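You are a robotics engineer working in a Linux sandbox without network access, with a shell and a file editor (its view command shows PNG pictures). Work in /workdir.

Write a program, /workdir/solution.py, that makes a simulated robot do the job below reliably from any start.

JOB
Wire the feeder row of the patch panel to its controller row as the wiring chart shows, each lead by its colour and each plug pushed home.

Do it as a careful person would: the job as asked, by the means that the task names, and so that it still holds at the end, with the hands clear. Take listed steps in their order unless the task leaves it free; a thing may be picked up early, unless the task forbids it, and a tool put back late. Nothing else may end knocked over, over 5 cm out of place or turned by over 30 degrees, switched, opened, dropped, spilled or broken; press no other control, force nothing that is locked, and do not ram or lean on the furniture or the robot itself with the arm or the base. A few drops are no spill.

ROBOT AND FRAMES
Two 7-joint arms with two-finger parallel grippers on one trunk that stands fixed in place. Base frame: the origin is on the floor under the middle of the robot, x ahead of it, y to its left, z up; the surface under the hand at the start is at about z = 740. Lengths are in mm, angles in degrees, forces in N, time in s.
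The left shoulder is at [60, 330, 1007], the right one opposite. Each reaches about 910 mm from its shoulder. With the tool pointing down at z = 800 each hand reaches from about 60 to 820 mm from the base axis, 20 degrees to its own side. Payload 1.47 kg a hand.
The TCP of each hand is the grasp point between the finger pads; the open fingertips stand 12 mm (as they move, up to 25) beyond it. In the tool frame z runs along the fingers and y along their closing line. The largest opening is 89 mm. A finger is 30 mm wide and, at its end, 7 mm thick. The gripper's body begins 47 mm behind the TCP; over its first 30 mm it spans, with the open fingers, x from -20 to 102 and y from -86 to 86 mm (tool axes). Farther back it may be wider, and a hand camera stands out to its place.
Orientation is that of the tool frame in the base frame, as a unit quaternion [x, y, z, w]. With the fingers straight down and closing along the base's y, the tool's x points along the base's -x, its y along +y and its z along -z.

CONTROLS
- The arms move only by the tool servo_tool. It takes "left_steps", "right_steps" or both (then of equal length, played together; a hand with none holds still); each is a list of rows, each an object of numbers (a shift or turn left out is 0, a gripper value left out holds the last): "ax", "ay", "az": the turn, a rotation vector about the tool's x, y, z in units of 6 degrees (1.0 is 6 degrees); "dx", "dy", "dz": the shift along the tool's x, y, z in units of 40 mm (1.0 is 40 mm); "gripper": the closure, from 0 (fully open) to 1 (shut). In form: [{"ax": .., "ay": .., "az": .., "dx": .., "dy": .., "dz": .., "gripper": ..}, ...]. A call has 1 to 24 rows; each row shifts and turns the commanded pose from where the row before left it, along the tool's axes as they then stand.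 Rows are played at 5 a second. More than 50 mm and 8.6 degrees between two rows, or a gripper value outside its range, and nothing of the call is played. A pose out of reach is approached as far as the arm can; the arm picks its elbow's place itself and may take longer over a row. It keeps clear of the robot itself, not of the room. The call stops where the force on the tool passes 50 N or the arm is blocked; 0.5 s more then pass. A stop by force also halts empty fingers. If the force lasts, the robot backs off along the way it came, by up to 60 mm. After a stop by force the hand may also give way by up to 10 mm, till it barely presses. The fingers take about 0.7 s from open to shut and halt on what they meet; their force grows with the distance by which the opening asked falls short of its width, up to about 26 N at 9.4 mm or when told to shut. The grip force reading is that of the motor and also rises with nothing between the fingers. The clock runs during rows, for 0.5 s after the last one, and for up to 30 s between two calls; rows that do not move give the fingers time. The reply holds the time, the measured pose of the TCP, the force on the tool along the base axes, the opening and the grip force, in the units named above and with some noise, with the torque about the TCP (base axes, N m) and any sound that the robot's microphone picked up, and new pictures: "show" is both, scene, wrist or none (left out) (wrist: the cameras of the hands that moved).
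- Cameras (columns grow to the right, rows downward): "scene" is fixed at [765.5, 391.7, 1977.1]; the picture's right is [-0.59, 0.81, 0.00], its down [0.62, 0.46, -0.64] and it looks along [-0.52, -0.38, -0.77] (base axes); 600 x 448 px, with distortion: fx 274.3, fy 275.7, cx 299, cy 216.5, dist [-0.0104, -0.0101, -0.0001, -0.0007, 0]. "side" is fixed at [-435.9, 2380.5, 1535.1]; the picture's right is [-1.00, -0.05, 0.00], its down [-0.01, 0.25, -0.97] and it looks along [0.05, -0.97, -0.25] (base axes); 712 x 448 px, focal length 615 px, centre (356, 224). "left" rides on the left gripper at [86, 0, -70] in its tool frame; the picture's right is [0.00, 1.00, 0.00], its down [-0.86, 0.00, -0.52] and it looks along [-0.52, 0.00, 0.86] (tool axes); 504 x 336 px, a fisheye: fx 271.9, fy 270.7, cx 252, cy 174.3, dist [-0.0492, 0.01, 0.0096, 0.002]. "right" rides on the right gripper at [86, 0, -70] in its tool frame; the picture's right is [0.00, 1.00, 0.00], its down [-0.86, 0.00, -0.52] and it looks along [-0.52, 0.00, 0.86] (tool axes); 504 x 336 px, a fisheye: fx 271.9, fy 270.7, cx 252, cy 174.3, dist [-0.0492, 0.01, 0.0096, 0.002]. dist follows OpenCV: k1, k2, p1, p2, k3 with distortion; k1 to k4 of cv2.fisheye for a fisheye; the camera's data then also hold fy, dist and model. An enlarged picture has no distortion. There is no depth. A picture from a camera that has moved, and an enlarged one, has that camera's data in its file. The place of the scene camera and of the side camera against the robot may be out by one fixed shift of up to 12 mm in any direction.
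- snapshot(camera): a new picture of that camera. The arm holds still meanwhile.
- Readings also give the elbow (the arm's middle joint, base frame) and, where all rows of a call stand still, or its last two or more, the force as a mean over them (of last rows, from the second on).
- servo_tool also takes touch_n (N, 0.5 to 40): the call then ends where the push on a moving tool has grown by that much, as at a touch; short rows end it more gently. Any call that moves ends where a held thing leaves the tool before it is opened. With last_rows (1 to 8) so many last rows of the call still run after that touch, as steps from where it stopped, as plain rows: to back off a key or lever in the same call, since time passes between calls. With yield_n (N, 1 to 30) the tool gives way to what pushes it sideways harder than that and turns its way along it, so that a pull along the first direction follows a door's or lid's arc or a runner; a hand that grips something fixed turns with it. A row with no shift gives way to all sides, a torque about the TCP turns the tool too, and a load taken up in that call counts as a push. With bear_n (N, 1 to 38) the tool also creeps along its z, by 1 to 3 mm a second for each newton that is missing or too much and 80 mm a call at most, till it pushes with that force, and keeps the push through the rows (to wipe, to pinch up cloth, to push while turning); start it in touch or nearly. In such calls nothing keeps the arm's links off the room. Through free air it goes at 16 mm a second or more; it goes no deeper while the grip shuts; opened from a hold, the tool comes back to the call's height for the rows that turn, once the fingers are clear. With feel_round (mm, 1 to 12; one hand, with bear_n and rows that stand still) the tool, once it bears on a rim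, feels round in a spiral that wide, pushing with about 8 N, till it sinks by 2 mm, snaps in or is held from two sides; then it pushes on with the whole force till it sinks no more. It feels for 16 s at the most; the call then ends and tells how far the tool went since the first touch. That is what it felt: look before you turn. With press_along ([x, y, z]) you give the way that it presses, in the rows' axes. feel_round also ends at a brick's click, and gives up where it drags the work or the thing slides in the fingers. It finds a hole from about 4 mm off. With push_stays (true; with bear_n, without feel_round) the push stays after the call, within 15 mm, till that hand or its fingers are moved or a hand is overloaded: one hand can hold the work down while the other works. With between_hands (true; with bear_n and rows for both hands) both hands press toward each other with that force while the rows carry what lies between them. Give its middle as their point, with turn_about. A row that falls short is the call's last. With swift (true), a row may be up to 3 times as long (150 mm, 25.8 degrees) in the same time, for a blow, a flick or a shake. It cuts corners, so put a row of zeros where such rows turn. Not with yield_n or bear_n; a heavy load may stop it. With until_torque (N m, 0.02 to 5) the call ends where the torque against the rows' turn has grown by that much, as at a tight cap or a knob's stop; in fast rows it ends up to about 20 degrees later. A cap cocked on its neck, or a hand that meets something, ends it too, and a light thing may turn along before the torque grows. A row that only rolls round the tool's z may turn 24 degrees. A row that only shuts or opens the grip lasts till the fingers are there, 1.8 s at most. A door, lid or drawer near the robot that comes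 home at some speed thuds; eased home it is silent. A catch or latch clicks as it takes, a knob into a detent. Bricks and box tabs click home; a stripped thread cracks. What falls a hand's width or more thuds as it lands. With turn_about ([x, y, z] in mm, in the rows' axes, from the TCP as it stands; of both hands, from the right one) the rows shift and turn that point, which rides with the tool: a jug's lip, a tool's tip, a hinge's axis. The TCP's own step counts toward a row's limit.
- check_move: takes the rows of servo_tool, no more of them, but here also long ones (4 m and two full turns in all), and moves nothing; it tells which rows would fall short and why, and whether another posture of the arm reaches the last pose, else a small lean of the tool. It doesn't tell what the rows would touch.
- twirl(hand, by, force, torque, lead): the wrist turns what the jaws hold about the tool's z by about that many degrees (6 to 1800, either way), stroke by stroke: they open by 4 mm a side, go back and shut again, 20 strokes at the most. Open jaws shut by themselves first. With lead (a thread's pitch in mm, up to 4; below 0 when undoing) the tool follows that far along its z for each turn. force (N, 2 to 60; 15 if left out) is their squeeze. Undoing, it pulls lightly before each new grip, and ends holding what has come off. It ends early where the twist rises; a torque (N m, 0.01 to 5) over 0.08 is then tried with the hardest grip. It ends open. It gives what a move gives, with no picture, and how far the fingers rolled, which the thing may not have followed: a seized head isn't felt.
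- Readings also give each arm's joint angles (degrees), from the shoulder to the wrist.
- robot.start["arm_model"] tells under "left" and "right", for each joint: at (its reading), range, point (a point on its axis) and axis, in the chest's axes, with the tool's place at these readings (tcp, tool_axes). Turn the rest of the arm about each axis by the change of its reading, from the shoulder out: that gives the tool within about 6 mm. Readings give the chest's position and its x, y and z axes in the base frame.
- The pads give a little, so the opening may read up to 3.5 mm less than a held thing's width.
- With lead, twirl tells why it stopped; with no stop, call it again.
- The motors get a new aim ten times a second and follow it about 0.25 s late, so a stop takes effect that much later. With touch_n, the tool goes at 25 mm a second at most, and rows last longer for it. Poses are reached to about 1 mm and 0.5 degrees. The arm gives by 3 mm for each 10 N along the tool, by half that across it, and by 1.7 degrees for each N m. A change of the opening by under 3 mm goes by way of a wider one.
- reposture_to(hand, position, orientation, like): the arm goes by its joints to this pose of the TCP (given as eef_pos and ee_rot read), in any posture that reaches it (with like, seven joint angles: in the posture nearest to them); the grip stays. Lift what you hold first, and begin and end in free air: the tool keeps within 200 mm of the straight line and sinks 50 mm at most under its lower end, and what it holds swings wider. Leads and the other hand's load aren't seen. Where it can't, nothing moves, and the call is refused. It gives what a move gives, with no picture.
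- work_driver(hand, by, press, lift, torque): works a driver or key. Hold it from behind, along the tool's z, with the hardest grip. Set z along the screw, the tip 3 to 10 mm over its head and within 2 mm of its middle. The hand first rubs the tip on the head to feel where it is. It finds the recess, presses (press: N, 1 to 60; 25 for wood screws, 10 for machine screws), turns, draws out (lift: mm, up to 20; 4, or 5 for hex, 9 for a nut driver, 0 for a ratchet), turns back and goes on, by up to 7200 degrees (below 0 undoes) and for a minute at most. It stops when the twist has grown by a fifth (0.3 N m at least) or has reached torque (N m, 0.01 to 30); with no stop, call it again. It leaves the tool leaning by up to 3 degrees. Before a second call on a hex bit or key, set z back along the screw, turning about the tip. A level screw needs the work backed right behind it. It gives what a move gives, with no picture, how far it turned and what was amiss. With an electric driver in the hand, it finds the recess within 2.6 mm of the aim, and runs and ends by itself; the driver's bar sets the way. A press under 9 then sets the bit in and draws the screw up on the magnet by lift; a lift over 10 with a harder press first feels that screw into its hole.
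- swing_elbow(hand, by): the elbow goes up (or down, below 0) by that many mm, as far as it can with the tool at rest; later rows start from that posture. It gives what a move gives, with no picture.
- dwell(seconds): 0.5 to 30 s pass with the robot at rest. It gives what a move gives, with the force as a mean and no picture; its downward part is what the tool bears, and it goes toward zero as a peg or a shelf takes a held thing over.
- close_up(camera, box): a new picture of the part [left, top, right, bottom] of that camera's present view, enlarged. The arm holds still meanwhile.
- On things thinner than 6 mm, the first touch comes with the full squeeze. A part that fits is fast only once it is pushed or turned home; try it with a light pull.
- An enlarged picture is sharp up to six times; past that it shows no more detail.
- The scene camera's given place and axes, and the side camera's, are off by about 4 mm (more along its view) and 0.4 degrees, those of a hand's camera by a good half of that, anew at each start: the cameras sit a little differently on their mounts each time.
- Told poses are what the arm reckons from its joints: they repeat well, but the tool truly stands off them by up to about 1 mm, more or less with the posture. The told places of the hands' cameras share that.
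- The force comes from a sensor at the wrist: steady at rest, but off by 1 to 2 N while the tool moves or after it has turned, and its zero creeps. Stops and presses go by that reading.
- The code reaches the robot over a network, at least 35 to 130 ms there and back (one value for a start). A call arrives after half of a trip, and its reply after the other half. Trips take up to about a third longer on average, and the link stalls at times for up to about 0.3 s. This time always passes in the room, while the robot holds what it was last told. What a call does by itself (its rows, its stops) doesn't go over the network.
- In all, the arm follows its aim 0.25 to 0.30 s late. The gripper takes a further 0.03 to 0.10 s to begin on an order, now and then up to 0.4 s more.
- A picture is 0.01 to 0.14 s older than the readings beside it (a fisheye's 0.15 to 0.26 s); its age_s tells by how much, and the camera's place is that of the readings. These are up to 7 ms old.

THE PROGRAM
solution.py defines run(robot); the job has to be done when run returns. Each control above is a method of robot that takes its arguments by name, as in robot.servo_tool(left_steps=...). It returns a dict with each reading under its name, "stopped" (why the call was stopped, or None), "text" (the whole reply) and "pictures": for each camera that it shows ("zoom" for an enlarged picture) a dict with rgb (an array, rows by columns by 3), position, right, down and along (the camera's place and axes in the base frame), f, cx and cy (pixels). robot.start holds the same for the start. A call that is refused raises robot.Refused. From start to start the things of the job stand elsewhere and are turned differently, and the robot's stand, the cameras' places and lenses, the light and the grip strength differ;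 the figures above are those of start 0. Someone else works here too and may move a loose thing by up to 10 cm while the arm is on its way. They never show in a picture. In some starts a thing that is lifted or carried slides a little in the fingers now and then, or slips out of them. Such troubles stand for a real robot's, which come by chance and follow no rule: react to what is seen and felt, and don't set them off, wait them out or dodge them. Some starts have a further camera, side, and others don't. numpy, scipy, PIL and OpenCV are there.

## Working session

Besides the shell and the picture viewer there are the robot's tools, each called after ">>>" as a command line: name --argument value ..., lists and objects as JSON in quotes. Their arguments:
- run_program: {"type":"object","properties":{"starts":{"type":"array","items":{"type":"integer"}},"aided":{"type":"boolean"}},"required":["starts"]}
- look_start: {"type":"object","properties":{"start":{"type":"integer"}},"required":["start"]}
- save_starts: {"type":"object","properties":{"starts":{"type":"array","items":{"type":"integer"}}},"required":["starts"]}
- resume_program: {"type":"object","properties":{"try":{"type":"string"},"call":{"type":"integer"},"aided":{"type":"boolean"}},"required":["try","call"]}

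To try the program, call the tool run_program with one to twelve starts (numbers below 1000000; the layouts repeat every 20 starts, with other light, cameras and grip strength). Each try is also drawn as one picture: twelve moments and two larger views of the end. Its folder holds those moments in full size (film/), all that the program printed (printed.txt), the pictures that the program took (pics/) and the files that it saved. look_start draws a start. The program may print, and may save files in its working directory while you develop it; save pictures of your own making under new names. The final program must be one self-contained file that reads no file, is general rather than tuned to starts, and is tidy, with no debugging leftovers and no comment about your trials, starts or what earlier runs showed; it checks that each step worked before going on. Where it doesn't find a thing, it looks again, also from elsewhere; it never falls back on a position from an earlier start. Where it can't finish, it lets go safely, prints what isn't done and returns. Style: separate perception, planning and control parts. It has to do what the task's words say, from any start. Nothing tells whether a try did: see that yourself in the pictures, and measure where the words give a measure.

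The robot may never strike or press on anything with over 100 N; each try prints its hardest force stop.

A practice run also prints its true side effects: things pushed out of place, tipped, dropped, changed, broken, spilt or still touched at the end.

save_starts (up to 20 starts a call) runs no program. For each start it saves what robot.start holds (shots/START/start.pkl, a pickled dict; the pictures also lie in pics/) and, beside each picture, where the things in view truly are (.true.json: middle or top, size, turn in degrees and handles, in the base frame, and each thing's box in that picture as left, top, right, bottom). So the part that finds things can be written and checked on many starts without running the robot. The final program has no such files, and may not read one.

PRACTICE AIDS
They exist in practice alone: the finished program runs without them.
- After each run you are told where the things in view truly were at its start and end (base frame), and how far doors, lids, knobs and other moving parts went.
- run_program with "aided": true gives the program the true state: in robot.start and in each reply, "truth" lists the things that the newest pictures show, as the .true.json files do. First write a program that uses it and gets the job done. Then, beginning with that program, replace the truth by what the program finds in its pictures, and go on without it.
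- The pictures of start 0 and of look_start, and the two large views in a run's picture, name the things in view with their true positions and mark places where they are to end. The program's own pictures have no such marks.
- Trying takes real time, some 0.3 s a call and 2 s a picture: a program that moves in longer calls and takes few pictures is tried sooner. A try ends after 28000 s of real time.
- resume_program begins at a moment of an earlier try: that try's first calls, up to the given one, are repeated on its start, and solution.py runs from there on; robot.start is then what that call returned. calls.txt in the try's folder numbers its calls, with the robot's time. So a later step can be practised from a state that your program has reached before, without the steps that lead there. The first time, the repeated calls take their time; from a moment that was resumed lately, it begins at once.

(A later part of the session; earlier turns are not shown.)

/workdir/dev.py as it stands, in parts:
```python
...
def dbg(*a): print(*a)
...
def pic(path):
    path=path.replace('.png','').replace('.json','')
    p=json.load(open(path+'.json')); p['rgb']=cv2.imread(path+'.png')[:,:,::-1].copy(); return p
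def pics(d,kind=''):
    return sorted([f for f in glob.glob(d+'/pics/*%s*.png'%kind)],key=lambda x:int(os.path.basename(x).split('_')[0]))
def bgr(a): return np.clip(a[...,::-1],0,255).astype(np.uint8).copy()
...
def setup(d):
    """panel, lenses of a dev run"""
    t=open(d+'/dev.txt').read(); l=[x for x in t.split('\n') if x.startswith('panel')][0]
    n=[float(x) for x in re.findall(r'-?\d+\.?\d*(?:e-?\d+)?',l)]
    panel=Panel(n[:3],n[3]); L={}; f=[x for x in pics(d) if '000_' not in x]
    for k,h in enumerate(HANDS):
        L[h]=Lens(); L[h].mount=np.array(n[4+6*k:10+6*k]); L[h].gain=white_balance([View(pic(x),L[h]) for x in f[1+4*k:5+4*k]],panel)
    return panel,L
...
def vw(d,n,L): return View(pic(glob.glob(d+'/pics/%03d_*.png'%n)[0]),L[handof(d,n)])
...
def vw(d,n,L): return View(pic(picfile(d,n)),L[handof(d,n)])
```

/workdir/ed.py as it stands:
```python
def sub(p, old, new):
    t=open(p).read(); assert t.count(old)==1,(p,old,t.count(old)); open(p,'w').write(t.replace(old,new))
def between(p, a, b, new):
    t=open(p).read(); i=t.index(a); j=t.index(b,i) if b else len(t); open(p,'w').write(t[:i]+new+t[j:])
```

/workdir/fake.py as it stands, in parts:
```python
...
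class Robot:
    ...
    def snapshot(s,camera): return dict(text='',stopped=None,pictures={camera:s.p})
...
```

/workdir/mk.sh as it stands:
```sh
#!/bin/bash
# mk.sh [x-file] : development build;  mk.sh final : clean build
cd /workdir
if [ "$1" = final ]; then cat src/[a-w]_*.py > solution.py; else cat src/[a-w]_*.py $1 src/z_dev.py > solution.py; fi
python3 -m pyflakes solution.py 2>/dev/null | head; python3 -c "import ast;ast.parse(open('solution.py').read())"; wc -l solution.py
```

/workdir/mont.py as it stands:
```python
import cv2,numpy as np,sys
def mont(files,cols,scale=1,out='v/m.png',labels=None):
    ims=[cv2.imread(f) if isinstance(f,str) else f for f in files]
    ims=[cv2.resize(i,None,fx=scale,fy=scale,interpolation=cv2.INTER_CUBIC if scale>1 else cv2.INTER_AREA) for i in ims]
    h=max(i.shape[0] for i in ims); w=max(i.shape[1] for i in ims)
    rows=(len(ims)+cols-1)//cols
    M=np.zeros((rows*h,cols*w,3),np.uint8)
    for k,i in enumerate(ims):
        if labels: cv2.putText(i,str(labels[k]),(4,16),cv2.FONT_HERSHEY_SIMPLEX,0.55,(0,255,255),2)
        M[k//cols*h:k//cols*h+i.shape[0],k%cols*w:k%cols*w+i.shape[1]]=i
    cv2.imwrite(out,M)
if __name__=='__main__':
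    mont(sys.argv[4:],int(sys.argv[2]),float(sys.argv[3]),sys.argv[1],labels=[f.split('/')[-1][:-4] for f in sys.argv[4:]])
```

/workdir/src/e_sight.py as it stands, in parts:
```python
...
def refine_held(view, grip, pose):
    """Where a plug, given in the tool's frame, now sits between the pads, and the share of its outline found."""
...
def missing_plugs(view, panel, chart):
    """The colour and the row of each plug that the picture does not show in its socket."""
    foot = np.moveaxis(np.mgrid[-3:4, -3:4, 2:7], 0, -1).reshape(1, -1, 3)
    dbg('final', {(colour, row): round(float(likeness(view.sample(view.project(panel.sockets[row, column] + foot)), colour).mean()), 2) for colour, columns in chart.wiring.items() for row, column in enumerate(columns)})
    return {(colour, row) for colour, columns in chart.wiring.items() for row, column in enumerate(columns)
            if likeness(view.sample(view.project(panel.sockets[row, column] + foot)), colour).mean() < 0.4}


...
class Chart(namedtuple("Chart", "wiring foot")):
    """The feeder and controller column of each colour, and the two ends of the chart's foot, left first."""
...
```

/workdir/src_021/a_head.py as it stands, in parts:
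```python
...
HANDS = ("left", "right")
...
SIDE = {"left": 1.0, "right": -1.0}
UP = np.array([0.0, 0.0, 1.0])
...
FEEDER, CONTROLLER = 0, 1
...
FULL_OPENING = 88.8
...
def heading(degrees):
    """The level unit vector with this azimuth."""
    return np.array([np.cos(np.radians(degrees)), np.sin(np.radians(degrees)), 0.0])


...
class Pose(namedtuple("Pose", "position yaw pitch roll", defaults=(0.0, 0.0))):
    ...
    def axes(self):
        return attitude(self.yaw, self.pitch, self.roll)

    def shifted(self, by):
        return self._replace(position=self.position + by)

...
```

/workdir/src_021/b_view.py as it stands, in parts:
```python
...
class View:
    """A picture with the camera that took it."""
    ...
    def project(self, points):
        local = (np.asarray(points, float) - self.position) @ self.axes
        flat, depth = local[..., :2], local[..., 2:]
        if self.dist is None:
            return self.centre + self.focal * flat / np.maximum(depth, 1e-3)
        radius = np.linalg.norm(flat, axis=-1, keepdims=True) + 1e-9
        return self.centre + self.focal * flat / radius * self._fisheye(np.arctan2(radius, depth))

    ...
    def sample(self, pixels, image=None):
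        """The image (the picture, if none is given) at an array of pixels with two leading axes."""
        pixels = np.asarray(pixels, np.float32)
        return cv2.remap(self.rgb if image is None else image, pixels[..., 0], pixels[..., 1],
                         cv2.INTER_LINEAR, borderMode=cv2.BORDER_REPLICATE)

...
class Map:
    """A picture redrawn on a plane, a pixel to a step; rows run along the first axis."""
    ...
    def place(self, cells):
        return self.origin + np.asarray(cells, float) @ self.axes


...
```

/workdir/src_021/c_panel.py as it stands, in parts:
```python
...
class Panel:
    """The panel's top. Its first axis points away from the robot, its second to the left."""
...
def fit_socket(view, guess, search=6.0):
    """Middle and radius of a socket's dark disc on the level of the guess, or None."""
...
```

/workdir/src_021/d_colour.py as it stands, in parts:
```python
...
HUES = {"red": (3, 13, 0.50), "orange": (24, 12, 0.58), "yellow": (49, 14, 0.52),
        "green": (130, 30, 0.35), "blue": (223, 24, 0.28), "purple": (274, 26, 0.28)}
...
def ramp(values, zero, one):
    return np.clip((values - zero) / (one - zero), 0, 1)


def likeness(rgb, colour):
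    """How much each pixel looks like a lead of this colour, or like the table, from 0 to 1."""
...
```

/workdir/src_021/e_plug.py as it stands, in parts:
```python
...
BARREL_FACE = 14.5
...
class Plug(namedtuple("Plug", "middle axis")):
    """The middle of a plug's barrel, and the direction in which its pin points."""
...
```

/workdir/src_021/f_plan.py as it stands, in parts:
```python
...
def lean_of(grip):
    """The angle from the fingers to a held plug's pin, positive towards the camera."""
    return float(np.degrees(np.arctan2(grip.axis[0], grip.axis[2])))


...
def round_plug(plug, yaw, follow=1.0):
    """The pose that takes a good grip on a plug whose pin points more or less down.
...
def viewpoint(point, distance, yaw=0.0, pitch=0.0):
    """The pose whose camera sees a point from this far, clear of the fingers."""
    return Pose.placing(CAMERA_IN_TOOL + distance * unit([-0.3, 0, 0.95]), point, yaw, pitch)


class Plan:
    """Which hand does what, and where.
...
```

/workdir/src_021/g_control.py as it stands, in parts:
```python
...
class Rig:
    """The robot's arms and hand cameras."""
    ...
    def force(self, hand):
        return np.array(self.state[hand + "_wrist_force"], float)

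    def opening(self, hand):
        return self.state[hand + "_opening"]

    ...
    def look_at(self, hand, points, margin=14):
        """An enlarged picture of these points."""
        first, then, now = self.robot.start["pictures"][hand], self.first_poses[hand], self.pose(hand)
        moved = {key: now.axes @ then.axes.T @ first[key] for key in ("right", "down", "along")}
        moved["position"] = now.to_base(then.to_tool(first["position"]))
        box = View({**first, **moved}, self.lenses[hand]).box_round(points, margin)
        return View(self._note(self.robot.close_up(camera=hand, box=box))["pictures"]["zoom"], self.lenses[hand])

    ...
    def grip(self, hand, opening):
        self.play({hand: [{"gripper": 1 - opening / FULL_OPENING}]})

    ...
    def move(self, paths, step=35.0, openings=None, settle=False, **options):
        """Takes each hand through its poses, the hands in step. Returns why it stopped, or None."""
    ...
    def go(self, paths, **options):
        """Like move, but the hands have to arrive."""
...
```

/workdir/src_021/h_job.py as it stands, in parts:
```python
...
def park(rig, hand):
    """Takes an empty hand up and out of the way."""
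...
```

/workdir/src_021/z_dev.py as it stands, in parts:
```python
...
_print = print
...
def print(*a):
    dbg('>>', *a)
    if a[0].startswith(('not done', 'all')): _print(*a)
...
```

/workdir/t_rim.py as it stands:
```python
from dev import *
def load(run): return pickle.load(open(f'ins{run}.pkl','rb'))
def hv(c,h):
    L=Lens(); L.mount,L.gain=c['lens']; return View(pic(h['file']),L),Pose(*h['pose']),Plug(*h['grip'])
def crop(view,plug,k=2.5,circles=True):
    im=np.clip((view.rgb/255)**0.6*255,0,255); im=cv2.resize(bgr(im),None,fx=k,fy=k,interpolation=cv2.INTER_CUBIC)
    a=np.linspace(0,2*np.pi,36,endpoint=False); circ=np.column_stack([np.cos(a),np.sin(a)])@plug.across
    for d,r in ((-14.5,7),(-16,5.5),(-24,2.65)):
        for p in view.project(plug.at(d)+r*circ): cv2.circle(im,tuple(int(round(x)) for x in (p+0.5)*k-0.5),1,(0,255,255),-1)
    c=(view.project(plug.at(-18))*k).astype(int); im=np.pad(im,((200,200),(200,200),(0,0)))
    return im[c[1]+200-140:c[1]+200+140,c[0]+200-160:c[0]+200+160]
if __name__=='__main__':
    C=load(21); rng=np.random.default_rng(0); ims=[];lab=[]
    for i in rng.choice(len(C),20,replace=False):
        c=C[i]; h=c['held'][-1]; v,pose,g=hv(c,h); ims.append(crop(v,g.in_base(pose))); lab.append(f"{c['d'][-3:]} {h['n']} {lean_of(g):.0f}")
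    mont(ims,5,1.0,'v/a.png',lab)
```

View /workdir/v/a.png

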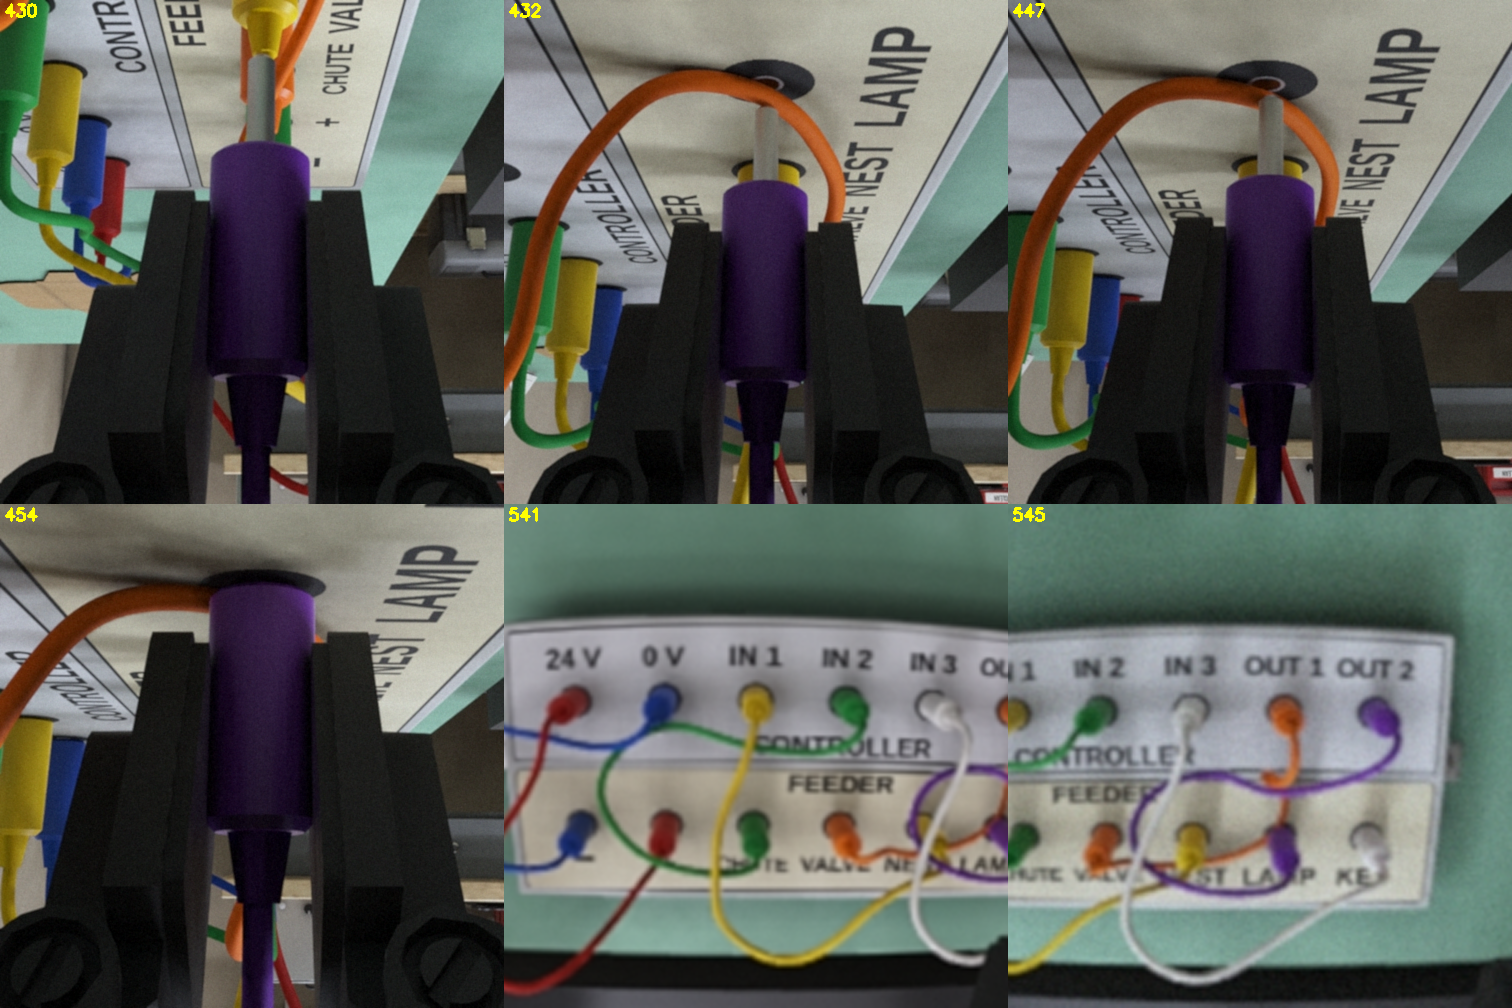

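```bash
cd /workdir && grep -H "^pick" runs/021_*/dev.txt runs/016_*/dev.txt | awk '{print $1,$2,$3}' | wc -l; awk '/STEP orange/{f=1} /STEP yellow/{f=0} f' runs/021_start105/dev.txt | grep -v "servo\|repos\|^   " | cut -c1-200
```

```text
252
STEP orange set() {} []
candidate orange 1.0 Plug(middle=array([ 379.82, -128.81,  746.84]), axis=array([-0.87, -0.5 ,  0.  ]))
  #235 snapshot right 
  #236 close_up right [206, 66, 298, 159]
confirm Plug(middle=array([ 377.04, -129.88,  748.35]), axis=array([-0.88, -0.47,  0.04])) 1.0 0.0
  #237 close_up right [243, 47, 336, 140]
confirm Plug(middle=array([ 395.81, -164.49,  747.8 ]), axis=array([-0.88, -0.47,  0.04])) 1.0 0.0
  #238 close_up right [183, 20, 274, 110]
confirm Plug(middle=array([ 409.59, -116.98,  746.99]), axis=array([-0.81, -0.58, -0.02])) 0.34 0.07
pick right -1.0 Plug(middle=array([ 377.04, -129.88,  748.35]), axis=array([-0.88, -0.47,  0.04])) [np.float64(0.83), np.float64(0.93), np.float64(-0.3), np.float64(0.15), np.float64(0.25), np.float64
  #240 close_up right [194, 94, 306, 206]
confirm Plug(middle=array([ 377.34, -129.65,  748.43]), axis=array([-0.88, -0.47, -0.01])) 0.99 0.01
STEP orange set() {'right': Plug(middle=array([-0.18,  0.39, 20.37]), axis=array([-1.  ,  0.  ,  0.01]))} ['right']
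  #247 snapshot left 
hanging Plug(middle=array([503.48,  -9.92, 865.77]), axis=array([-0.14,  0.12, -0.98]))
  #248 close_up left [226, 90, 334, 198]
  zoom Plug(middle=array([503.76,  -6.59, 868.05]), axis=array([-0.15,  0.17, -0.97])) 0.9
  #249 t=431.5 dwell {'seconds': 0.6}
  #250 close_up left [226, 88, 337, 199]
  zoom Plug(middle=array([503.68,  -6.34, 867.94]), axis=array([-0.16,  0.21, -0.96])) 0.84
  #252 close_up left [188, 181, 312, 305]
  near Plug(middle=array([503.98,  -7.06, 867.37]), axis=array([-0.18,  0.39, -0.91])) 0.94
>> orange lead: the left fingers closed to 0 mm, not on a plug
STEP orange set() {'right': Plug(middle=array([-0.18,  0.39, 20.37]), axis=array([-1.  ,  0.  ,  0.01]))} ['right']
  #261 snapshot left 
hanging Plug(middle=array([489.1 , -17.98, 855.02]), axis=array([ 0.14,  0.25, -0.96]))
  #262 close_up left [208, 82, 315, 189]
  zoom Plug(middle=array([489.82, -14.88, 857.23]), axis=array([ 0.14,  0.32, -0.94])) 0.9
  #263 t=453.6 dwell {'seconds': 0.6}
  #264 close_up left [208, 81, 317, 190]
  zoom Plug(middle=array([489.86, -14.97, 857.21]), axis=array([ 0.14,  0.34, -0.93])) 0.89
  #266 close_up left [189, 184, 315, 310]
  near Plug(middle=array([489.49, -16.69, 856.32]), axis=array([ 0.14,  0.45, -0.88])) 0.98
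>> orange lead: the left fingers closed to 0 mm, not on a plug
STEP orange set() {'right': Plug(middle=array([-0.18,  0.39, 20.37]), axis=array([-1.  ,  0.  ,  0.01]))} ['right']
  #275 snapshot left 
hanging Plug(middle=array([471.88, -14.68, 855.61]), axis=array([ 0.44, -0.01, -0.9 ]))
  #276 close_up left [193, 89, 289, 185]
  zoom Plug(middle=array([472.43, -13.61, 856.81]), axis=array([ 0.45,  0.01, -0.9 ])) 0.99
  #278 close_up left [191, 170, 312, 291]
  near Plug(middle=array([472.17, -14.34, 857.02]), axis=array([ 0.45,  0.09, -0.89])) 0.94
  #281 close_up left [183, 141, 321, 279]
held left [ 2.55  2.37 26.44] 38.9 tip [21.37  2.17 49.81] 0.87
STEP orange set() {'right': Plug(middle=array([-0.18,  0.39, 20.37]), axis=array([-1.  ,  0.  ,  0.01])), 'left': Plug(middle=array([ 2.55,  2.37, 26.44]), axis=array([ 0.63, -0.01,  0.78]))} ['right'
STEP orange set() {'left': Plug(middle=array([ 2.55,  2.37, 26.44]), axis=array([ 0.63, -0.01,  0.78]))} []
  #287 snapshot right 
hanging Plug(middle=array([500.54,  12.  , 832.09]), axis=array([-0.15,  0.06, -0.99]))
  #288 close_up right [183, 69, 277, 163]
  zoom Plug(middle=array([500.27,  10.92, 833.42]), axis=array([-0.15,  0.02, -0.99])) 0.9
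  #290 close_up right [187, 173, 311, 296]
  near Plug(middle=array([500.01,  11.25, 833.69]), axis=array([-0.15, -0.01, -0.99])) 0.85
  #293 close_up right [178, 148, 319, 289]
held right [ 4.29 -0.96 23.04] 36.1 tip [21.98 -0.96 47.26] 0.89
STEP orange set() {'left': Plug(middle=array([ 2.55,  2.37, 26.44]), axis=array([ 0.63, -0.01,  0.78])), 'right': Plug(middle=array([ 4.29, -0.96, 23.04]), axis=array([ 0.59, -0.  ,  0.81]))} []
  #295 close_up right [176, 146, 317, 287]
held right [ 4.59 -1.22 22.74] 36.3 tip [22.36 -1.26 46.91] 0.84
  #297 close_up right [167, 127, 327, 287]
held right [ 4.57 -0.79 22.8 ] 36.1 tip [22.26 -0.84 47.03] 0.94
hole [-0.31  0.18  0.33]
entered 0.9 [-0.5 -0.9  0.5] [ 0.1  -0.29 -1.28]
felt 15.5 [0.  0.7 0.8] [ -0.07   0.35 -15.82]
pushed 15.5 [-0.9 -1.6  7.5] [ -0.16   0.41 -15.79] ['heard: snap']
pushed 15.5 [-1.9 -3.8 16.2] [ -0.01   0.77 -15.85] ['heard: snap']
  #303 close_up right [180, 168, 312, 300]
gap 0.16 1
STEP orange {0} {'left': Plug(middle=array([ 2.55,  2.37, 26.44]), axis=array([ 0.63, -0.01,  0.78]))} []
  #309 close_up left [189, 138, 325, 274]
held left [ 4.63  1.36 24.5 ] 41.7 tip [24.57  1.25 46.91] 0.81
  #311 close_up left [177, 118, 334, 275]
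held left [ 5.08  1.36 23.12] 37.9 tip [23.51  1.39 46.79] 0.92
hole [-0.25 -0.17  0.68]
entered 7.5 [-0.5 -0.1  2.5] [ 0.22 -0.06 -8.21]
pushed 8.9 [-1.3  0.2  5.2] [ 0.12  0.04 -9.61] []
pushed 10.3 [-1.9  0.7  7.6] [  0.29   0.02 -11.01] []
pushed 10.8 [-1.7  0.3 10.3] [  0.24  -0.09 -11.51] []
pushed 13.6 [-1.8  0.7  9.6] [  0.04   0.16 -14.33] []
pushed 15.2 [-2.5  1.1 12.5] [  0.14  -0.14 -15.93] ['heard: snap']
  #319 close_up left [189, 159, 319, 289]
gap -0.08 1
```

```bash
cd /workdir && grep -n "^panel\|^chart Chart" runs/021_start105/dev.txt | cut -c1-400; sed -n 645,656p runs/021_start105/dev.txt | cut -c1-150; sed -n 392,398p runs/021_start105/calls.txt; head -3 runs/021_start105/calls.txt; cat src/x_catch.py | head -20
```

```text
23:panel [325.82 109.18 779.84] 0.0037121273242012717 {'left': array([ 0.18,  2.76, -1.62, -0.12, -0.13, -0.23]), 'right': array([ 2.42,  0.12,  1.02,  0.16, -0.19, -0.11])}
27:chart Chart(wiring={'red': (1, 0), 'orange': (3, 5), 'yellow': (4, 2), 'green': (2, 3), 'blue': (0, 1), 'purple': (5, 6), 'white': (6, 4)}, foot=array([[ 630.02,  240.4 ,  739.84],
pushed 16.0 [-3.9  0.7 16.4] [ -0.96  -0.67 -16.64] ['heard: snap']
  #391 close_up left [190, 160, 319, 290]
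gap -0.33 1
  #392 t=659.5 servo L n=1  p=[366.3, 159.7, 815.9] F=[0.1, -0.2, -0.4] op=26.9 J=[9, 12, 6, 131, 26, 67, 28]
  #393 t=661.0 servo L n=4  p=[401.1, 181.0, 865.6] F=[-0.4, -0.2, -0.2] op=26.9 J=[6, 11, 4, 122, 22, 77, 29]
  #394 t=663.9 servo L n=11  p=[380.7, 340.1, 1050.4] F=[0.4, 0.1, -0.7] op=26.9 J=[3, -31, -4, 132, -2, 79, 0]
  #395 t=664.9 repos L n=0  p=[380.0, 340.1, 1050.4] F=[0.0, 0.0, -0.4] op=26.9 J=[-1, -31, 0, 132, 0, 79, -2]
STEP purple set() {} []
candidate purple 1.0 Plug(middle=array([547.82, 325.19, 746.84]), axis=array([-0.13,  0.99,  0.  ]))
  #396 t=670.5 servo L n=6  p=[494.2, 326.1, 915.9] F=[0.1, 0.3, -0.2] op=89.0 J=[-1, -12, 2, 144, 0, 33, 1]
  #397 snapshot left 
  #398 close_up left [203, 56, 303, 156]
392 659.5 s servo_tool
393 661.0 s servo_tool
394 663.9 s servo_tool
395 664.9 s reposture_to
396 670.5 s servo_tool
397 670.6 s snapshot
398 671.9 s close_up
1 3.7 s reposture_to
2 7.5 s reposture_to
3 9.8 s servo_tool
def zoom_fixed(robot, cam, point, half):
    p = robot.start['pictures'][cam]
    v = View(p); c = v.project(point); h = half * p['f'] / np.linalg.norm(point - v.position)
    robot.close_up(camera=cam, box=[int(c[0] - h), int(c[1] - h), int(c[0] + h), int(c[1] + h)])
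def run(robot):
    rig = Rig(robot)
    colour = {387: 'green', 393: 'orange'}[int(robot.start['left_eef_pos'][0])]
    for hand in HANDS:
        rig.straighten(hand, PARKING[hand])
    panel = measure_panel(rig, look_for_panel(rig))
    plan = Plan(panel, look_at_chart(rig, panel), rig.shoulders)
    table = Table(rig, plan)
    park(rig, "right")
    table.scan()
    lead = Lead(rig, plan, table, colour)
    dbg('STEP', colour, 'x []')
    lead.pick_up()
    (holder, grip), = lead.grips.items(); hand = OTHER[holder]; yaw = SIDE[hand] * 90
    rig.go({holder: plan.way_to_station(holder, rig.pose(holder), grip)}, step=25)
    for turn in (0, 60, 120):
```

```bash
cd /workdir && cat > src/y_resume.py <<'E'
def resumed(robot, panel, mounts, wiring=None):
    """Rig and Plan for a resumed try (development only)."""
    start = dict(robot.start); start['pictures'] = {}
    for hand in HANDS:
        r = robot.snapshot(camera=hand); start['pictures'][hand] = r['pictures'][hand]
        start.update({k: v for k, v in r.items() if k != 'pictures'})
    start['arm_model'] = {h: {'point': [np.array([60.0, SIDE[h] * 330, 0])]} for h in HANDS}
    start.setdefault('chest position', [0, 0, 1007])
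    robot.start = start
    rig = Rig(robot)
    for hand in HANDS: rig.lenses[hand].mount = np.array(mounts[hand], float)
    panel = Panel(panel[:3], panel[3])
    foot = np.array([panel.place((304, 130, -40)), panel.place((304, -200, -40))])
    chart = Chart({'red': (1, 0), 'orange': (3, 5), 'yellow': (4, 2), 'green': (2, 3), 'blue': (0, 1), 'purple': (5, 6), 'white': (6, 4)}, foot)
    return rig, Plan(panel, chart, rig.shoulders)
E
cat > /tmp/exp.py <<'E'
def run(robot):
    rig, plan = resumed(robot, [325.82, 109.18, 779.84, 0.0], {'left': [0.18, 2.76, -1.62, -0.12, -0.13, -0.23], 'right': [2.42, 0.12, 1.02, 0.16, -0.19, -0.11]})
    socket = plan.socket('orange', CONTROLLER); hand = 'left'
    spot = plan.panel.sockets[FEEDER, 5]
    def peek():
        for y, p in ((0, 0), (-90, -35)):
            rig.move({'right': viewpoint(spot + [20, 30, 20], 250, y, p)}, step=45, settle=True, openings={'right': FULL_OPENING})
            rig.look_at('right', [spot + [-70, -70, 0], spot + [100, 110, 40]], 0)
        park(rig, 'right')
    peek()
    grasp = lambda yaw: round_plug(Plug(socket + BARREL_FACE * UP, -UP), yaw)
    for a, b, n in ((45, -15, 1), (45, -15, 1), (45, -15, 1), (45, -15, 2)):
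        back = grasp(a).shifted(40 * heading(a))
        rig.go({hand: [back.shifted(150 * UP), back.shifted(5 * UP)]}, openings={hand: 26})
        for k in range(n):
            rig.go({hand: grasp(a) if k == 0 else [grasp(y) for y in np.linspace(b, a, 11)[1:]]}, step=8, settle=True)
            rig.grip(hand, 0); _print('op', rig.opening(hand), rig.force(hand))
            rig.go({hand: [grasp(y) for y in np.linspace(a, b, 11)[1:]]}, settle=True)
            _print('turned', rig.force(hand), rig.state[hand + '_ft_torque'], rig.sounds)
            rig.grip(hand, 26)
        pose = rig.pose(hand)
        rig.move({hand: pose.shifted(-70 * pose.axes[:, 2])}, step=20); park(rig, hand)
        peek()
E
cat src/y_resume.py /tmp/exp.py > src/x_twist.py; ./mk.sh src/x_twist.py
```

```text
1589 solution.py
```

>>> resume_program --try "021_start105" --call 395

```text
start 105: the program ran to its end; ended at 809 s after 68 calls; force stops 0; side effects: none; picture: runs/022_start105/film.png
truly, at the start (base frame, mm): red lead middle [452.0, 6.0, 743.0]; red plug middle [468.0, -81.0, 747.0], turned 177.0 degrees; red plug middle [428.0, -79.0, 747.0], turned 177.0 degrees; blue lead middle [394.0, 336.0, 743.0]; blue plug middle [309.0, 361.0, 747.0], turned 61.0 degrees; blue plug middle [329.0, 395.0, 747.0], turned 61.0 degrees; yellow lead middle [486.0, -89.0, 743.0]; yellow plug middle [504.0, -165.0, 747.0], turned -163.0 degrees; yellow plug middle [466.0, -177.0, 747.0], turned -163.0 degrees; green lead middle [505.0, 220.0, 743.0]; green plug middle [453.0, 292.0, 747.0], turned 23.0 degrees; green plug middle [490.0, 307.0, 747.0], turned 23.0 degrees; white lead middle [430.0, 219.0, 743.0]; white plug middle [484.0, 154.0, 747.0], turned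 -146.0 degrees; white plug middle [450.0, 131.0, 747.0], turned -146.0 degrees; orange lead middle [427.0, -127.0, 751.0]
truly, at the end (base frame, mm): red lead middle [303.0, 240.0, 865.0]; red plug middle [358.0, 245.0, 791.0], turned -78.0 degrees; red plug middle [292.0, 200.0, 791.0], turned -174.0 degrees; blue lead middle [328.0, 262.0, 826.0]; blue plug middle [358.0, 200.0, 792.0], turned -65.0 degrees; blue plug middle [292.0, 245.0, 791.0], turned -164.0 degrees; yellow lead middle [304.0, 127.0, 858.0]; yellow plug middle [358.0, 155.0, 791.0], turned -119.0 degrees; yellow plug middle [292.0, 65.0, 791.0], turned 160.0 degrees; green lead middle [328.0, 173.0, 832.0]; green plug middle [358.0, 110.0, 791.0], turned -69.0 degrees; green plug middle [292.0, 155.0, 791.0], turned -164.0 degrees; white lead middle [430.0, 219.0, 743.0]; white plug middle [481.0, 152.0, 747.0], turned -148.0 degrees; white plug middle [450.0, 131.0, 747.0], turned -146.0 degrees; orange lead middle [324.0, 47.0, 809.0]
op 14.1 [-1.7  1.2  0. ]
turned [-2.5  1.9  0.7] [0.14, 0.13, -0.04] []
op 14.1 [-2.   1.7  0.6]
turned [-3.8  3.2  3.6] [0.16, 0.25, -0.03] []
op 14.1 [-1.9  1.9  1. ]
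turned [-3.4  2.8  3.5] [0.16, 0.23, -0.02] []
op 13.1 [-1.9  1.4 -0.2]
turned [-2.   3.   0.8] [0.14, 0.16, -0.03] []
op 13.4 [-2.1  1.3 -0.2]
turned [-4.3  4.3  4.5] [0.18, 0.12, -0.03] []
```

```bash
cd /workdir; python3 - <<'E'
from dev import *
F=pics('runs/022_start105','zoom'); print(len(F))
ims=[cv2.imread(f) for f in F]
mont(ims[0::2]+ims[1::2],5,0.7,'v/a.png',[os.path.basename(f) for f in F[0::2]+F[1::2]])
E
```

```text
10
```

View /workdir/v/a.png

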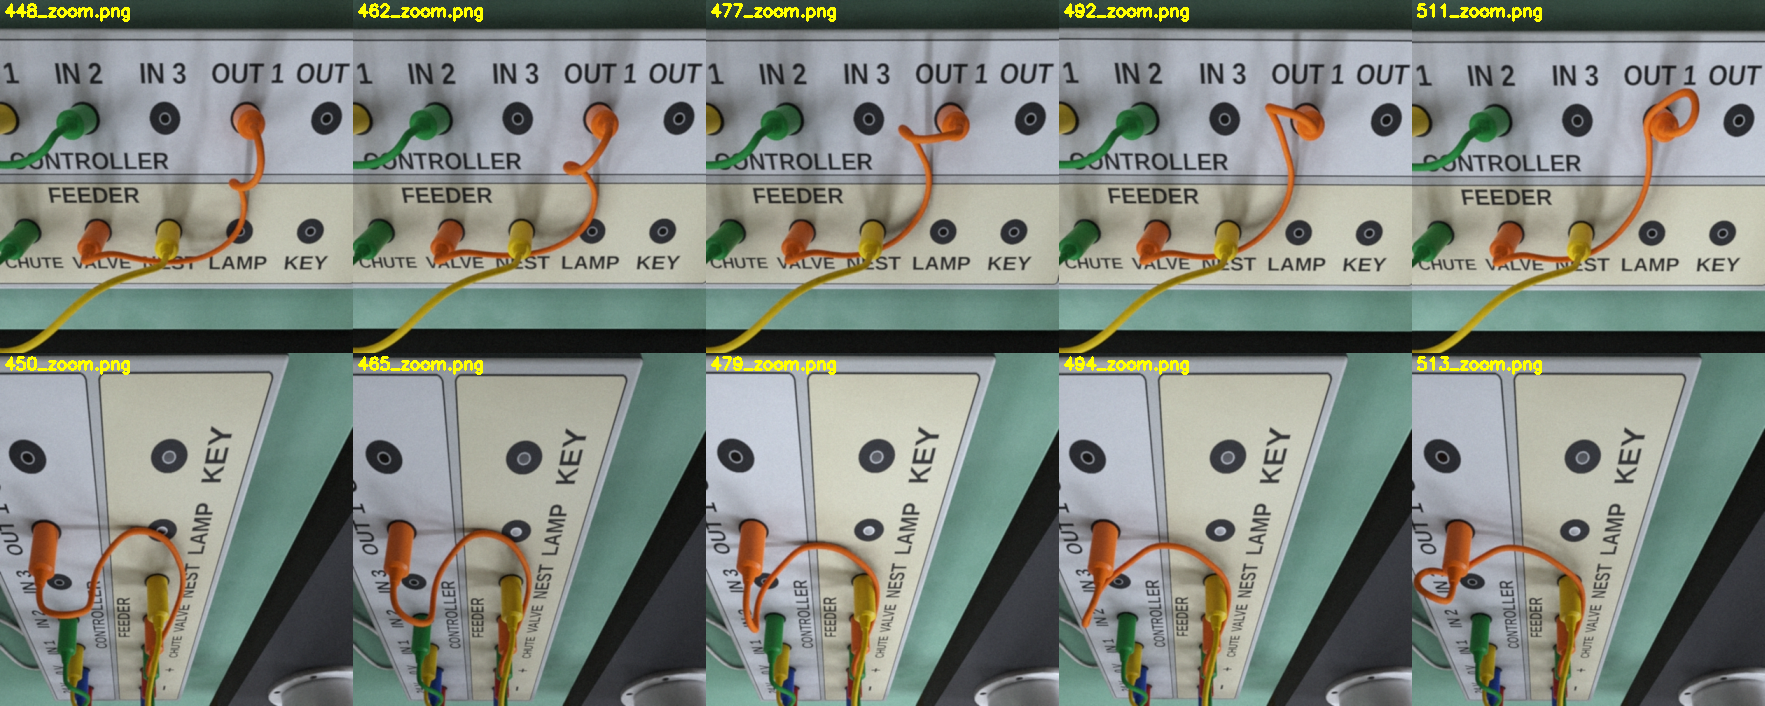

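```bash
cd /workdir && cat > t_piv.py <<'E'
from dev import *
from t_rim import load,hv
C=load(16)+load(21); sup=[]; seen=set()
for c in C:
    H=c['held']
    for a,b in zip(H,H[1:]):
        if b['file'] in seen: continue
        seen.add(b['file'])
        v,hp,old=hv(c,b); g0=Plug(*a['grip']); g,s=refine_held(v,g0,hp); sup.append(s)
        if s<0.8 or g.middle[0]<0: print(c['d'][5:],c['col'],b['n'],'old',old.middle,round(lean_of(old)),b['sup'],'new',g.middle,round(lean_of(g)),round(s,2))
print(len(sup),np.percentile(sup,[0,1,5,10,25,50]))
E
python3 t_piv.py
```

```text
016_start31 yellow 358 old [ 3.69  0.26 22.72] 36 0.84 new [ 3.67  0.27 22.73] 36 0.74
016_start32 blue 480 old [ 3.45  0.05 22.06] 37 0.75 new [ 3.98  0.07 21.53] 36 0.75
016_start33 blue 831 old [ 5.01 -0.56 20.65] 35 0.78 new [ 5.01 -0.57 20.63] 35 0.71
016_start34 white 807 old [ 2.05 -0.84 24.66] 40 0.8 new [ 1.8  -0.86 24.99] 40 0.79
016_start36 blue 985 old [ 1.66  0.96 24.85] 35 0.74 new [ 1.71  0.94 24.79] 35 0.74
016_start37 red 139 old [ 3.75  1.61 24.61] 37 0.75 new [ 4.26  1.59 23.9 ] 36 0.79
016_start37 orange 274 old [ 3.7   1.56 22.59] 39 0.77 new [ 4.43  1.52 21.51] 38 0.74
016_start37 yellow 338 old [ 3.54  2.01 23.78] 40 0.71 new [ 5.34  1.94 21.29] 37 0.76
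016_start38 blue 145 old [-1.18 -0.72 26.53] 40 0.94 new [-1.16 -0.73 26.48] 40 0.97
016_start38 blue 147 old [-1.48 -0.58 26.79] 40 0.92 new [-1.21 -0.61 26.39] 40 0.94
016_start38 red 259 old [ 3.33  0.81 23.05] 37 0.83 new [ 3.66  0.82 22.55] 37 0.76
016_start39 purple 162 old [-0.27  1.74 27.93] 37 0.82 new [-0.24  1.73 28.06] 37 0.85
016_start39 green 381 old [ 1.88  1.76 24.4 ] 38 0.83 new [ 2.67  1.68 23.24] 38 0.79
016_start43 orange 634 old [ 1.94 -0.62 23.65] 38 0.83 new [ 2.06 -0.62 23.5 ] 37 0.79
016_start43 purple 783 old [-0.71 -0.61 28.35] 36 0.87 new [-0.63 -0.6  28.23] 36 0.89
016_start43 purple 785 old [-0.74 -0.42 28.52] 37 0.9 new [-0.68 -0.41 28.44] 37 0.97
016_start43 white 941 old [ 2.69 -0.39 24.03] 34 0.8 new [ 1.91 -0.44 25.14] 37 0.72
016_start45 green 220 old [ 2.45 -0.38 24.14] 40 0.76 new [ 2.61 -0.4  23.88] 40 0.77
016_start45 purple 463 old [ 2.42  1.   23.77] 32 0.79 new [ 2.22  1.01 23.86] 33 0.77
016_start45 purple 519 old [ 2.64  1.07 23.12] 32 0.67 new [ 2.75  1.07 23.03] 32 0.71
016_start48 white 582 old [ 4.78  1.07 21.66] 37 0.76 new [ 3.65  0.96 23.36] 38 0.78
016_start48 white 596 old [-1.7   0.8  24.65] 36 0.83 new [-1.37  0.78 24.18] 36 0.89
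016_start48 white 598 old [-1.97  0.61 24.52] 37 0.79 new [-2.11  0.6  24.72] 37 0.84
016_start49 green 231 old [-2.17  0.16 28.16] 36 0.83 new [-1.74  0.15 27.56] 35 0.92
016_start49 green 233 old [-2.34  0.12 28.46] 33 0.88 new [-2.34  0.12 28.49] 33 0.89
016_start49 orange 283 old [ 2.29  2.12 24.57] 39 0.7 new [ 4.6   2.04 21.35] 36 0.73
016_start49 yellow 349 old [ 4.94  2.24 21.3 ] 37 0.84 new [ 4.85  2.05 21.4 ] 37 0.77
016_start49 white 480 old [ 1.96  1.87 26.58] 38 0.62 new [ 3.79  1.85 23.85] 37 0.67
021_start103 white 1040 old [-2.54  1.91 27.63] 43 0.84 new [-1.22  1.76 25.71] 41 0.9
021_start103 white 1056 old [-2.36  2.01 26.11] 43 0.79 new [-0.89  1.79 24.01] 41 0.8
021_start103 white 1057 old [-2.3   2.   26.01] 42 0.79 new [-1.74  1.86 25.25] 42 0.9
021_start103 white 1059 old [-2.59  2.51 26.25] 43 0.85 new [-2.16  2.41 25.68] 42 0.87
021_start103 white 1076 old [ 5.72  0.5  21.42] 36 0.76 new [ 4.98  0.48 21.78] 38 0.7
021_start105 purple 444 old [ 4.54 -1.16 21.97] 38 0.86 new [ 6.02 -1.24 19.76] 37 0.73
021_start108 white 495 old [-3.13  1.18 25.22] 37 0.87 new [-3.33  1.16 25.5 ] 37 0.91
021_start108 white 497 old [-4.03  0.96 26.08] 37 0.89 new [-3.43  0.96 25.26] 37 0.93
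021_start109 green 213 old [-2.6   1.07 28.32] 33 0.88 new [-2.51  1.07 28.2 ] 33 0.92
021_start109 green 215 old [-3.08  0.95 28.77] 34 0.77 new [-3.06  0.94 28.74] 34 0.76
021_start112 purple 176 old [-3.67  2.26 26.39] 37 0.76 new [-3.54  2.29 25.74] 37 0.69
021_start112 purple 178 old [-3.56  2.43 26.2 ] 35 0.75 new [-3.31  2.45 25.75] 35 0.67
021_start112 purple 180 old [-3.03  2.04 25.29] 35 0.8 new [-3.19  2.06 25.45] 35 0.77
021_start113 purple 175 old [ 3.92 -0.34 25.16] 38 0.73 new [ 4.01 -0.35 24.99] 38 0.74
021_start114 yellow 448 old [ 3.98  0.08 22.26] 37 0.8 new [ 3.38 -0.03 24.25] 35 0.79
021_start115 green 227 old [ 4.4   1.28 21.47] 38 0.8 new [ 5.64  1.35 20.32] 35 0.73
021_start115 white 491 old [ 2.96  1.49 24.09] 38 0.7 new [ 4.15  1.44 22.32] 37 0.74
021_start116 blue 605 old [-2.17  1.84 25.55] 42 0.77 new [-1.86  1.84 25.17] 42 0.99
021_start116 blue 607 old [-2.99  1.77 26.46] 43 0.86 new [-2.64  1.77 25.96] 42 0.97
021_start118 blue 146 old [ 0.12 -0.09 26.19] 40 0.65 new [ 2.8  -0.37 22.36] 40 0.76
021_start118 green 378 old [ 2.96 -0.5  21.8 ] 36 0.89 new [ 2.09 -0.55 23.1 ] 37 0.79
021_start118 yellow 546 old [ 2.52 -0.31 24.03] 37 0.77 new [ 1.49 -0.35 25.55] 38 0.79
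021_start119 orange 287 old [ 4.03 -0.3  21.71] 36 0.82 new [ 3.98 -0.3  21.75] 37 0.77
813 [0.67 0.73 0.81 0.85 0.9  0.94]
```

```bash
cd /workdir && python3 - <<'E'
from ed import *
between('src/e_sight.py','def missing_plugs','def locate_socket','''def missing_plugs(view, panel, chart):
    """The colour and the row of each plug that the picture does not show in its socket."""
    foot = np.moveaxis(np.mgrid[-3:4, -3:4, 2:7], 0, -1).reshape(1, -1, 3)
    missing = set()
    for colour, columns in chart.wiring.items():
        for row, column in enumerate(columns):
            rgb = view.sample(view.project(panel.sockets[row, column] + foot))
            like = ramp(rgb.min(-1), 85, 115) if colour == "white" else likeness(rgb, colour)
            if like.mean() < 0.5:
                missing.add((colour, row))
    dbg('final', missing)
    return missing


def cable_over(view, socket):
    """The colour of the cable that the picture shows across a socket's dark disc, or None."""
    plane = Map(view, socket, (8, 8), 0.25)
    rgb, radius = cv2.GaussianBlur(plane.rgb, (0, 0), 1.5), np.linalg.norm(plane.points - socket, axis=-1)
    disc, value = (radius > 4) & (radius < 7.3), rgb.max(-1)
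    covered = disc & (value > np.percentile(value[disc], 30) + 30)
    dbg('  covered', round(covered.sum() / disc.sum(), 2), np.percentile(value[disc], [30, 95]))
    if covered.sum() < 0.04 * disc.sum():
        return None
    scores = {colour: likeness(rgb, colour)[covered].mean() for colour in HUES}
    return max(scores, key=scores.get) if max(scores.values()) > 0.3 else "white"


''')
E
cat > t_final.py <<'E'
from dev import *
foot = np.moveaxis(np.mgrid[-3:4, -3:4, 2:7], 0, -1).reshape(1, -1, 3)
for d in sorted(glob.glob('runs/021_*')+glob.glob('runs/016_*')):
    panel,L=setup(d); t=open(d+'/dev.txt').read()
    fin=[int(x) for x in re.findall(r'#(\d+) snapshot \w+ \nfinal',t)]
    cal=[int(x) for x in re.findall(r'#(\d+) snapshot',t)][1:9]
    f=lambda v,s:round(float(ramp(v.sample(v.project(s+foot)).min(-1),85,115).mean()),2)
    full=[[f(vw(d,n,L),panel.sockets[r,c]) for n in fin] for r,c in ((0,6),(1,4))]
    empty=max(f(vw(d,n,L),panel.sockets[r,c]) for n in (cal[0],cal[1],cal[4],cal[5]) for r,c in ((0,6),(1,4)))
    print(d[5:],full,'empty',empty)
d='runs/021_start105'; panel,L=setup(d)
for fn in pics('runs/022_start105','zoom')[::2]:
    v=View(pic(fn),L['right']); print(fn,[cable_over(v,panel.sockets[i]) for i in ((0,5),(0,6),(1,4))])
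E
python3 t_final.py
```

```text
016_start31 [[], []] empty 0.03
016_start32 [[], []] empty 0.03
016_start33 [[], []] empty 0.04
016_start34 [[], []] empty 0.03
016_start36 [[], []] empty 0.02
016_start37 [[], []] empty 0.05
016_start38 [[], []] empty 0.05
016_start39 [[], []] empty 0.02
016_start43 [[], []] empty 0.05
016_start45 [[], []] empty 0.03
016_start48 [[], []] empty 0.14
016_start49 [[], []] empty 0.08
021_start101 [[1.0, 0.86, 1.0], [0.34, 0.09, 0.98]] empty 0.09
021_start103 [[1.0], [1.0]] empty 0.05
021_start105 [[1.0, 0.97], [1.0, 1.0]] empty 0.07
021_start108 [[1.0, 1.0], [1.0, 1.0]] empty 0.08
021_start109 [[1.0, 0.98], [1.0, 0.97]] empty 0.06
021_start112 [[0.03, 0.99, 0.7, 0.31], [0.26, 0.24, 1.0, 0.77]] empty 0.03
021_start113 [[0.77], [1.0]] empty 0.04
021_start114 [[0.99, 0.46, 1.0, 0.68], [1.0, 0.99, 1.0, 0.98]] empty 0.06
021_start115 [[0.98, 0.92, 0.99], [1.0, 0.83, 0.93]] empty 0.1
021_start116 [[0.62], [0.79]] empty 0.03
021_start118 [[1.0, 0.47], [1.0, 0.86]] empty 0.03
021_start119 [[0.4, 0.12, 1.0], [0.15, 0.03, 0.94]] empty 0.02
  covered 0.36 [ 44.62 189.89]
  covered 0.12 [ 47.62 101.53]
  covered 0.04 [39.77 63.88]
runs/022_start105/pics/448_zoom.png ['orange', 'white', None]
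  covered 0.33 [ 46.85 193.22]
  covered 0.07 [47.37 85.46]
  covered 0.01 [39.65 51.91]
runs/022_start105/pics/462_zoom.png ['orange', 'white', None]
  covered 0.06 [46.34 79.33]
  covered 0.07 [47.08 84.84]
  covered 0.02 [39.69 56.76]
runs/022_start105/pics/477_zoom.png ['white', 'white', None]
  covered 0.07 [48.23 87.82]
  covered 0.1 [ 49.9  101.28]
  covered 0.02 [41.47 58.66]
runs/022_start105/pics/492_zoom.png ['white', 'white', None]
  covered 0.08 [49.33 91.04]
  covered 0.09 [51.05 98.41]
  covered 0.02 [42.53 60.46]
runs/022_start105/pics/511_zoom.png ['white', 'white', None]
```

```bash
cd /workdir && python3 - <<'E'
from dev import *
d='runs/021_start105'; panel,L=setup(d); ims=[]
for fn in pics('runs/022_start105','zoom')[:6]:
    v=View(pic(fn),L['right'])
    for i in ((0,5),(0,6)):
        s=panel.sockets[i]; f=fit_socket(v,s); print(fn,i,None if f is None else (f[0]-s,round(f[1],2)))
        im=bgr(Map(v,s,(14,14),0.125).rgb); cv2.circle(im,(112,112),int(7.3*8),(0,255,0),1); cv2.circle(im,(112,112),32,(0,255,0),1); ims.append(im)
mont(ims,6,1,'v/a.png',['']*12)
E
```

```text
runs/022_start105/pics/448_zoom.png (0, 5) (array([-1.16, -0.59,  0.  ]), np.float64(8.47))
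runs/022_start105/pics/448_zoom.png (0, 6) (array([-1.14, -0.8 ,  0.  ]), np.float64(8.44))
runs/022_start105/pics/450_zoom.png (0, 5) (array([-0.27,  0.65,  0.  ]), np.float64(8.49))
runs/022_start105/pics/450_zoom.png (0, 6) (array([-0.26,  0.38,  0.  ]), np.float64(8.51))
runs/022_start105/pics/462_zoom.png (0, 5) (array([-0.95, -0.32,  0.  ]), np.float64(8.45))
runs/022_start105/pics/462_zoom.png (0, 6) (array([-0.95, -0.52,  0.  ]), np.float64(8.44))
runs/022_start105/pics/465_zoom.png (0, 5) (array([0.06, 0.62, 0.  ]), np.float64(8.44))
runs/022_start105/pics/465_zoom.png (0, 6) (array([0.1 , 0.41, 0.  ]), np.float64(8.5))
runs/022_start105/pics/477_zoom.png (0, 5) (array([-1.06, -0.15,  0.  ]), np.float64(8.44))
runs/022_start105/pics/477_zoom.png (0, 6) (array([-1.04, -0.35,  0.  ]), np.float64(8.43))
runs/022_start105/pics/479_zoom.png (0, 5) (array([-0.32,  0.81,  0.  ]), np.float64(8.46))
runs/022_start105/pics/479_zoom.png (0, 6) (array([-0.31,  0.54,  0.  ]), np.float64(8.51))
```

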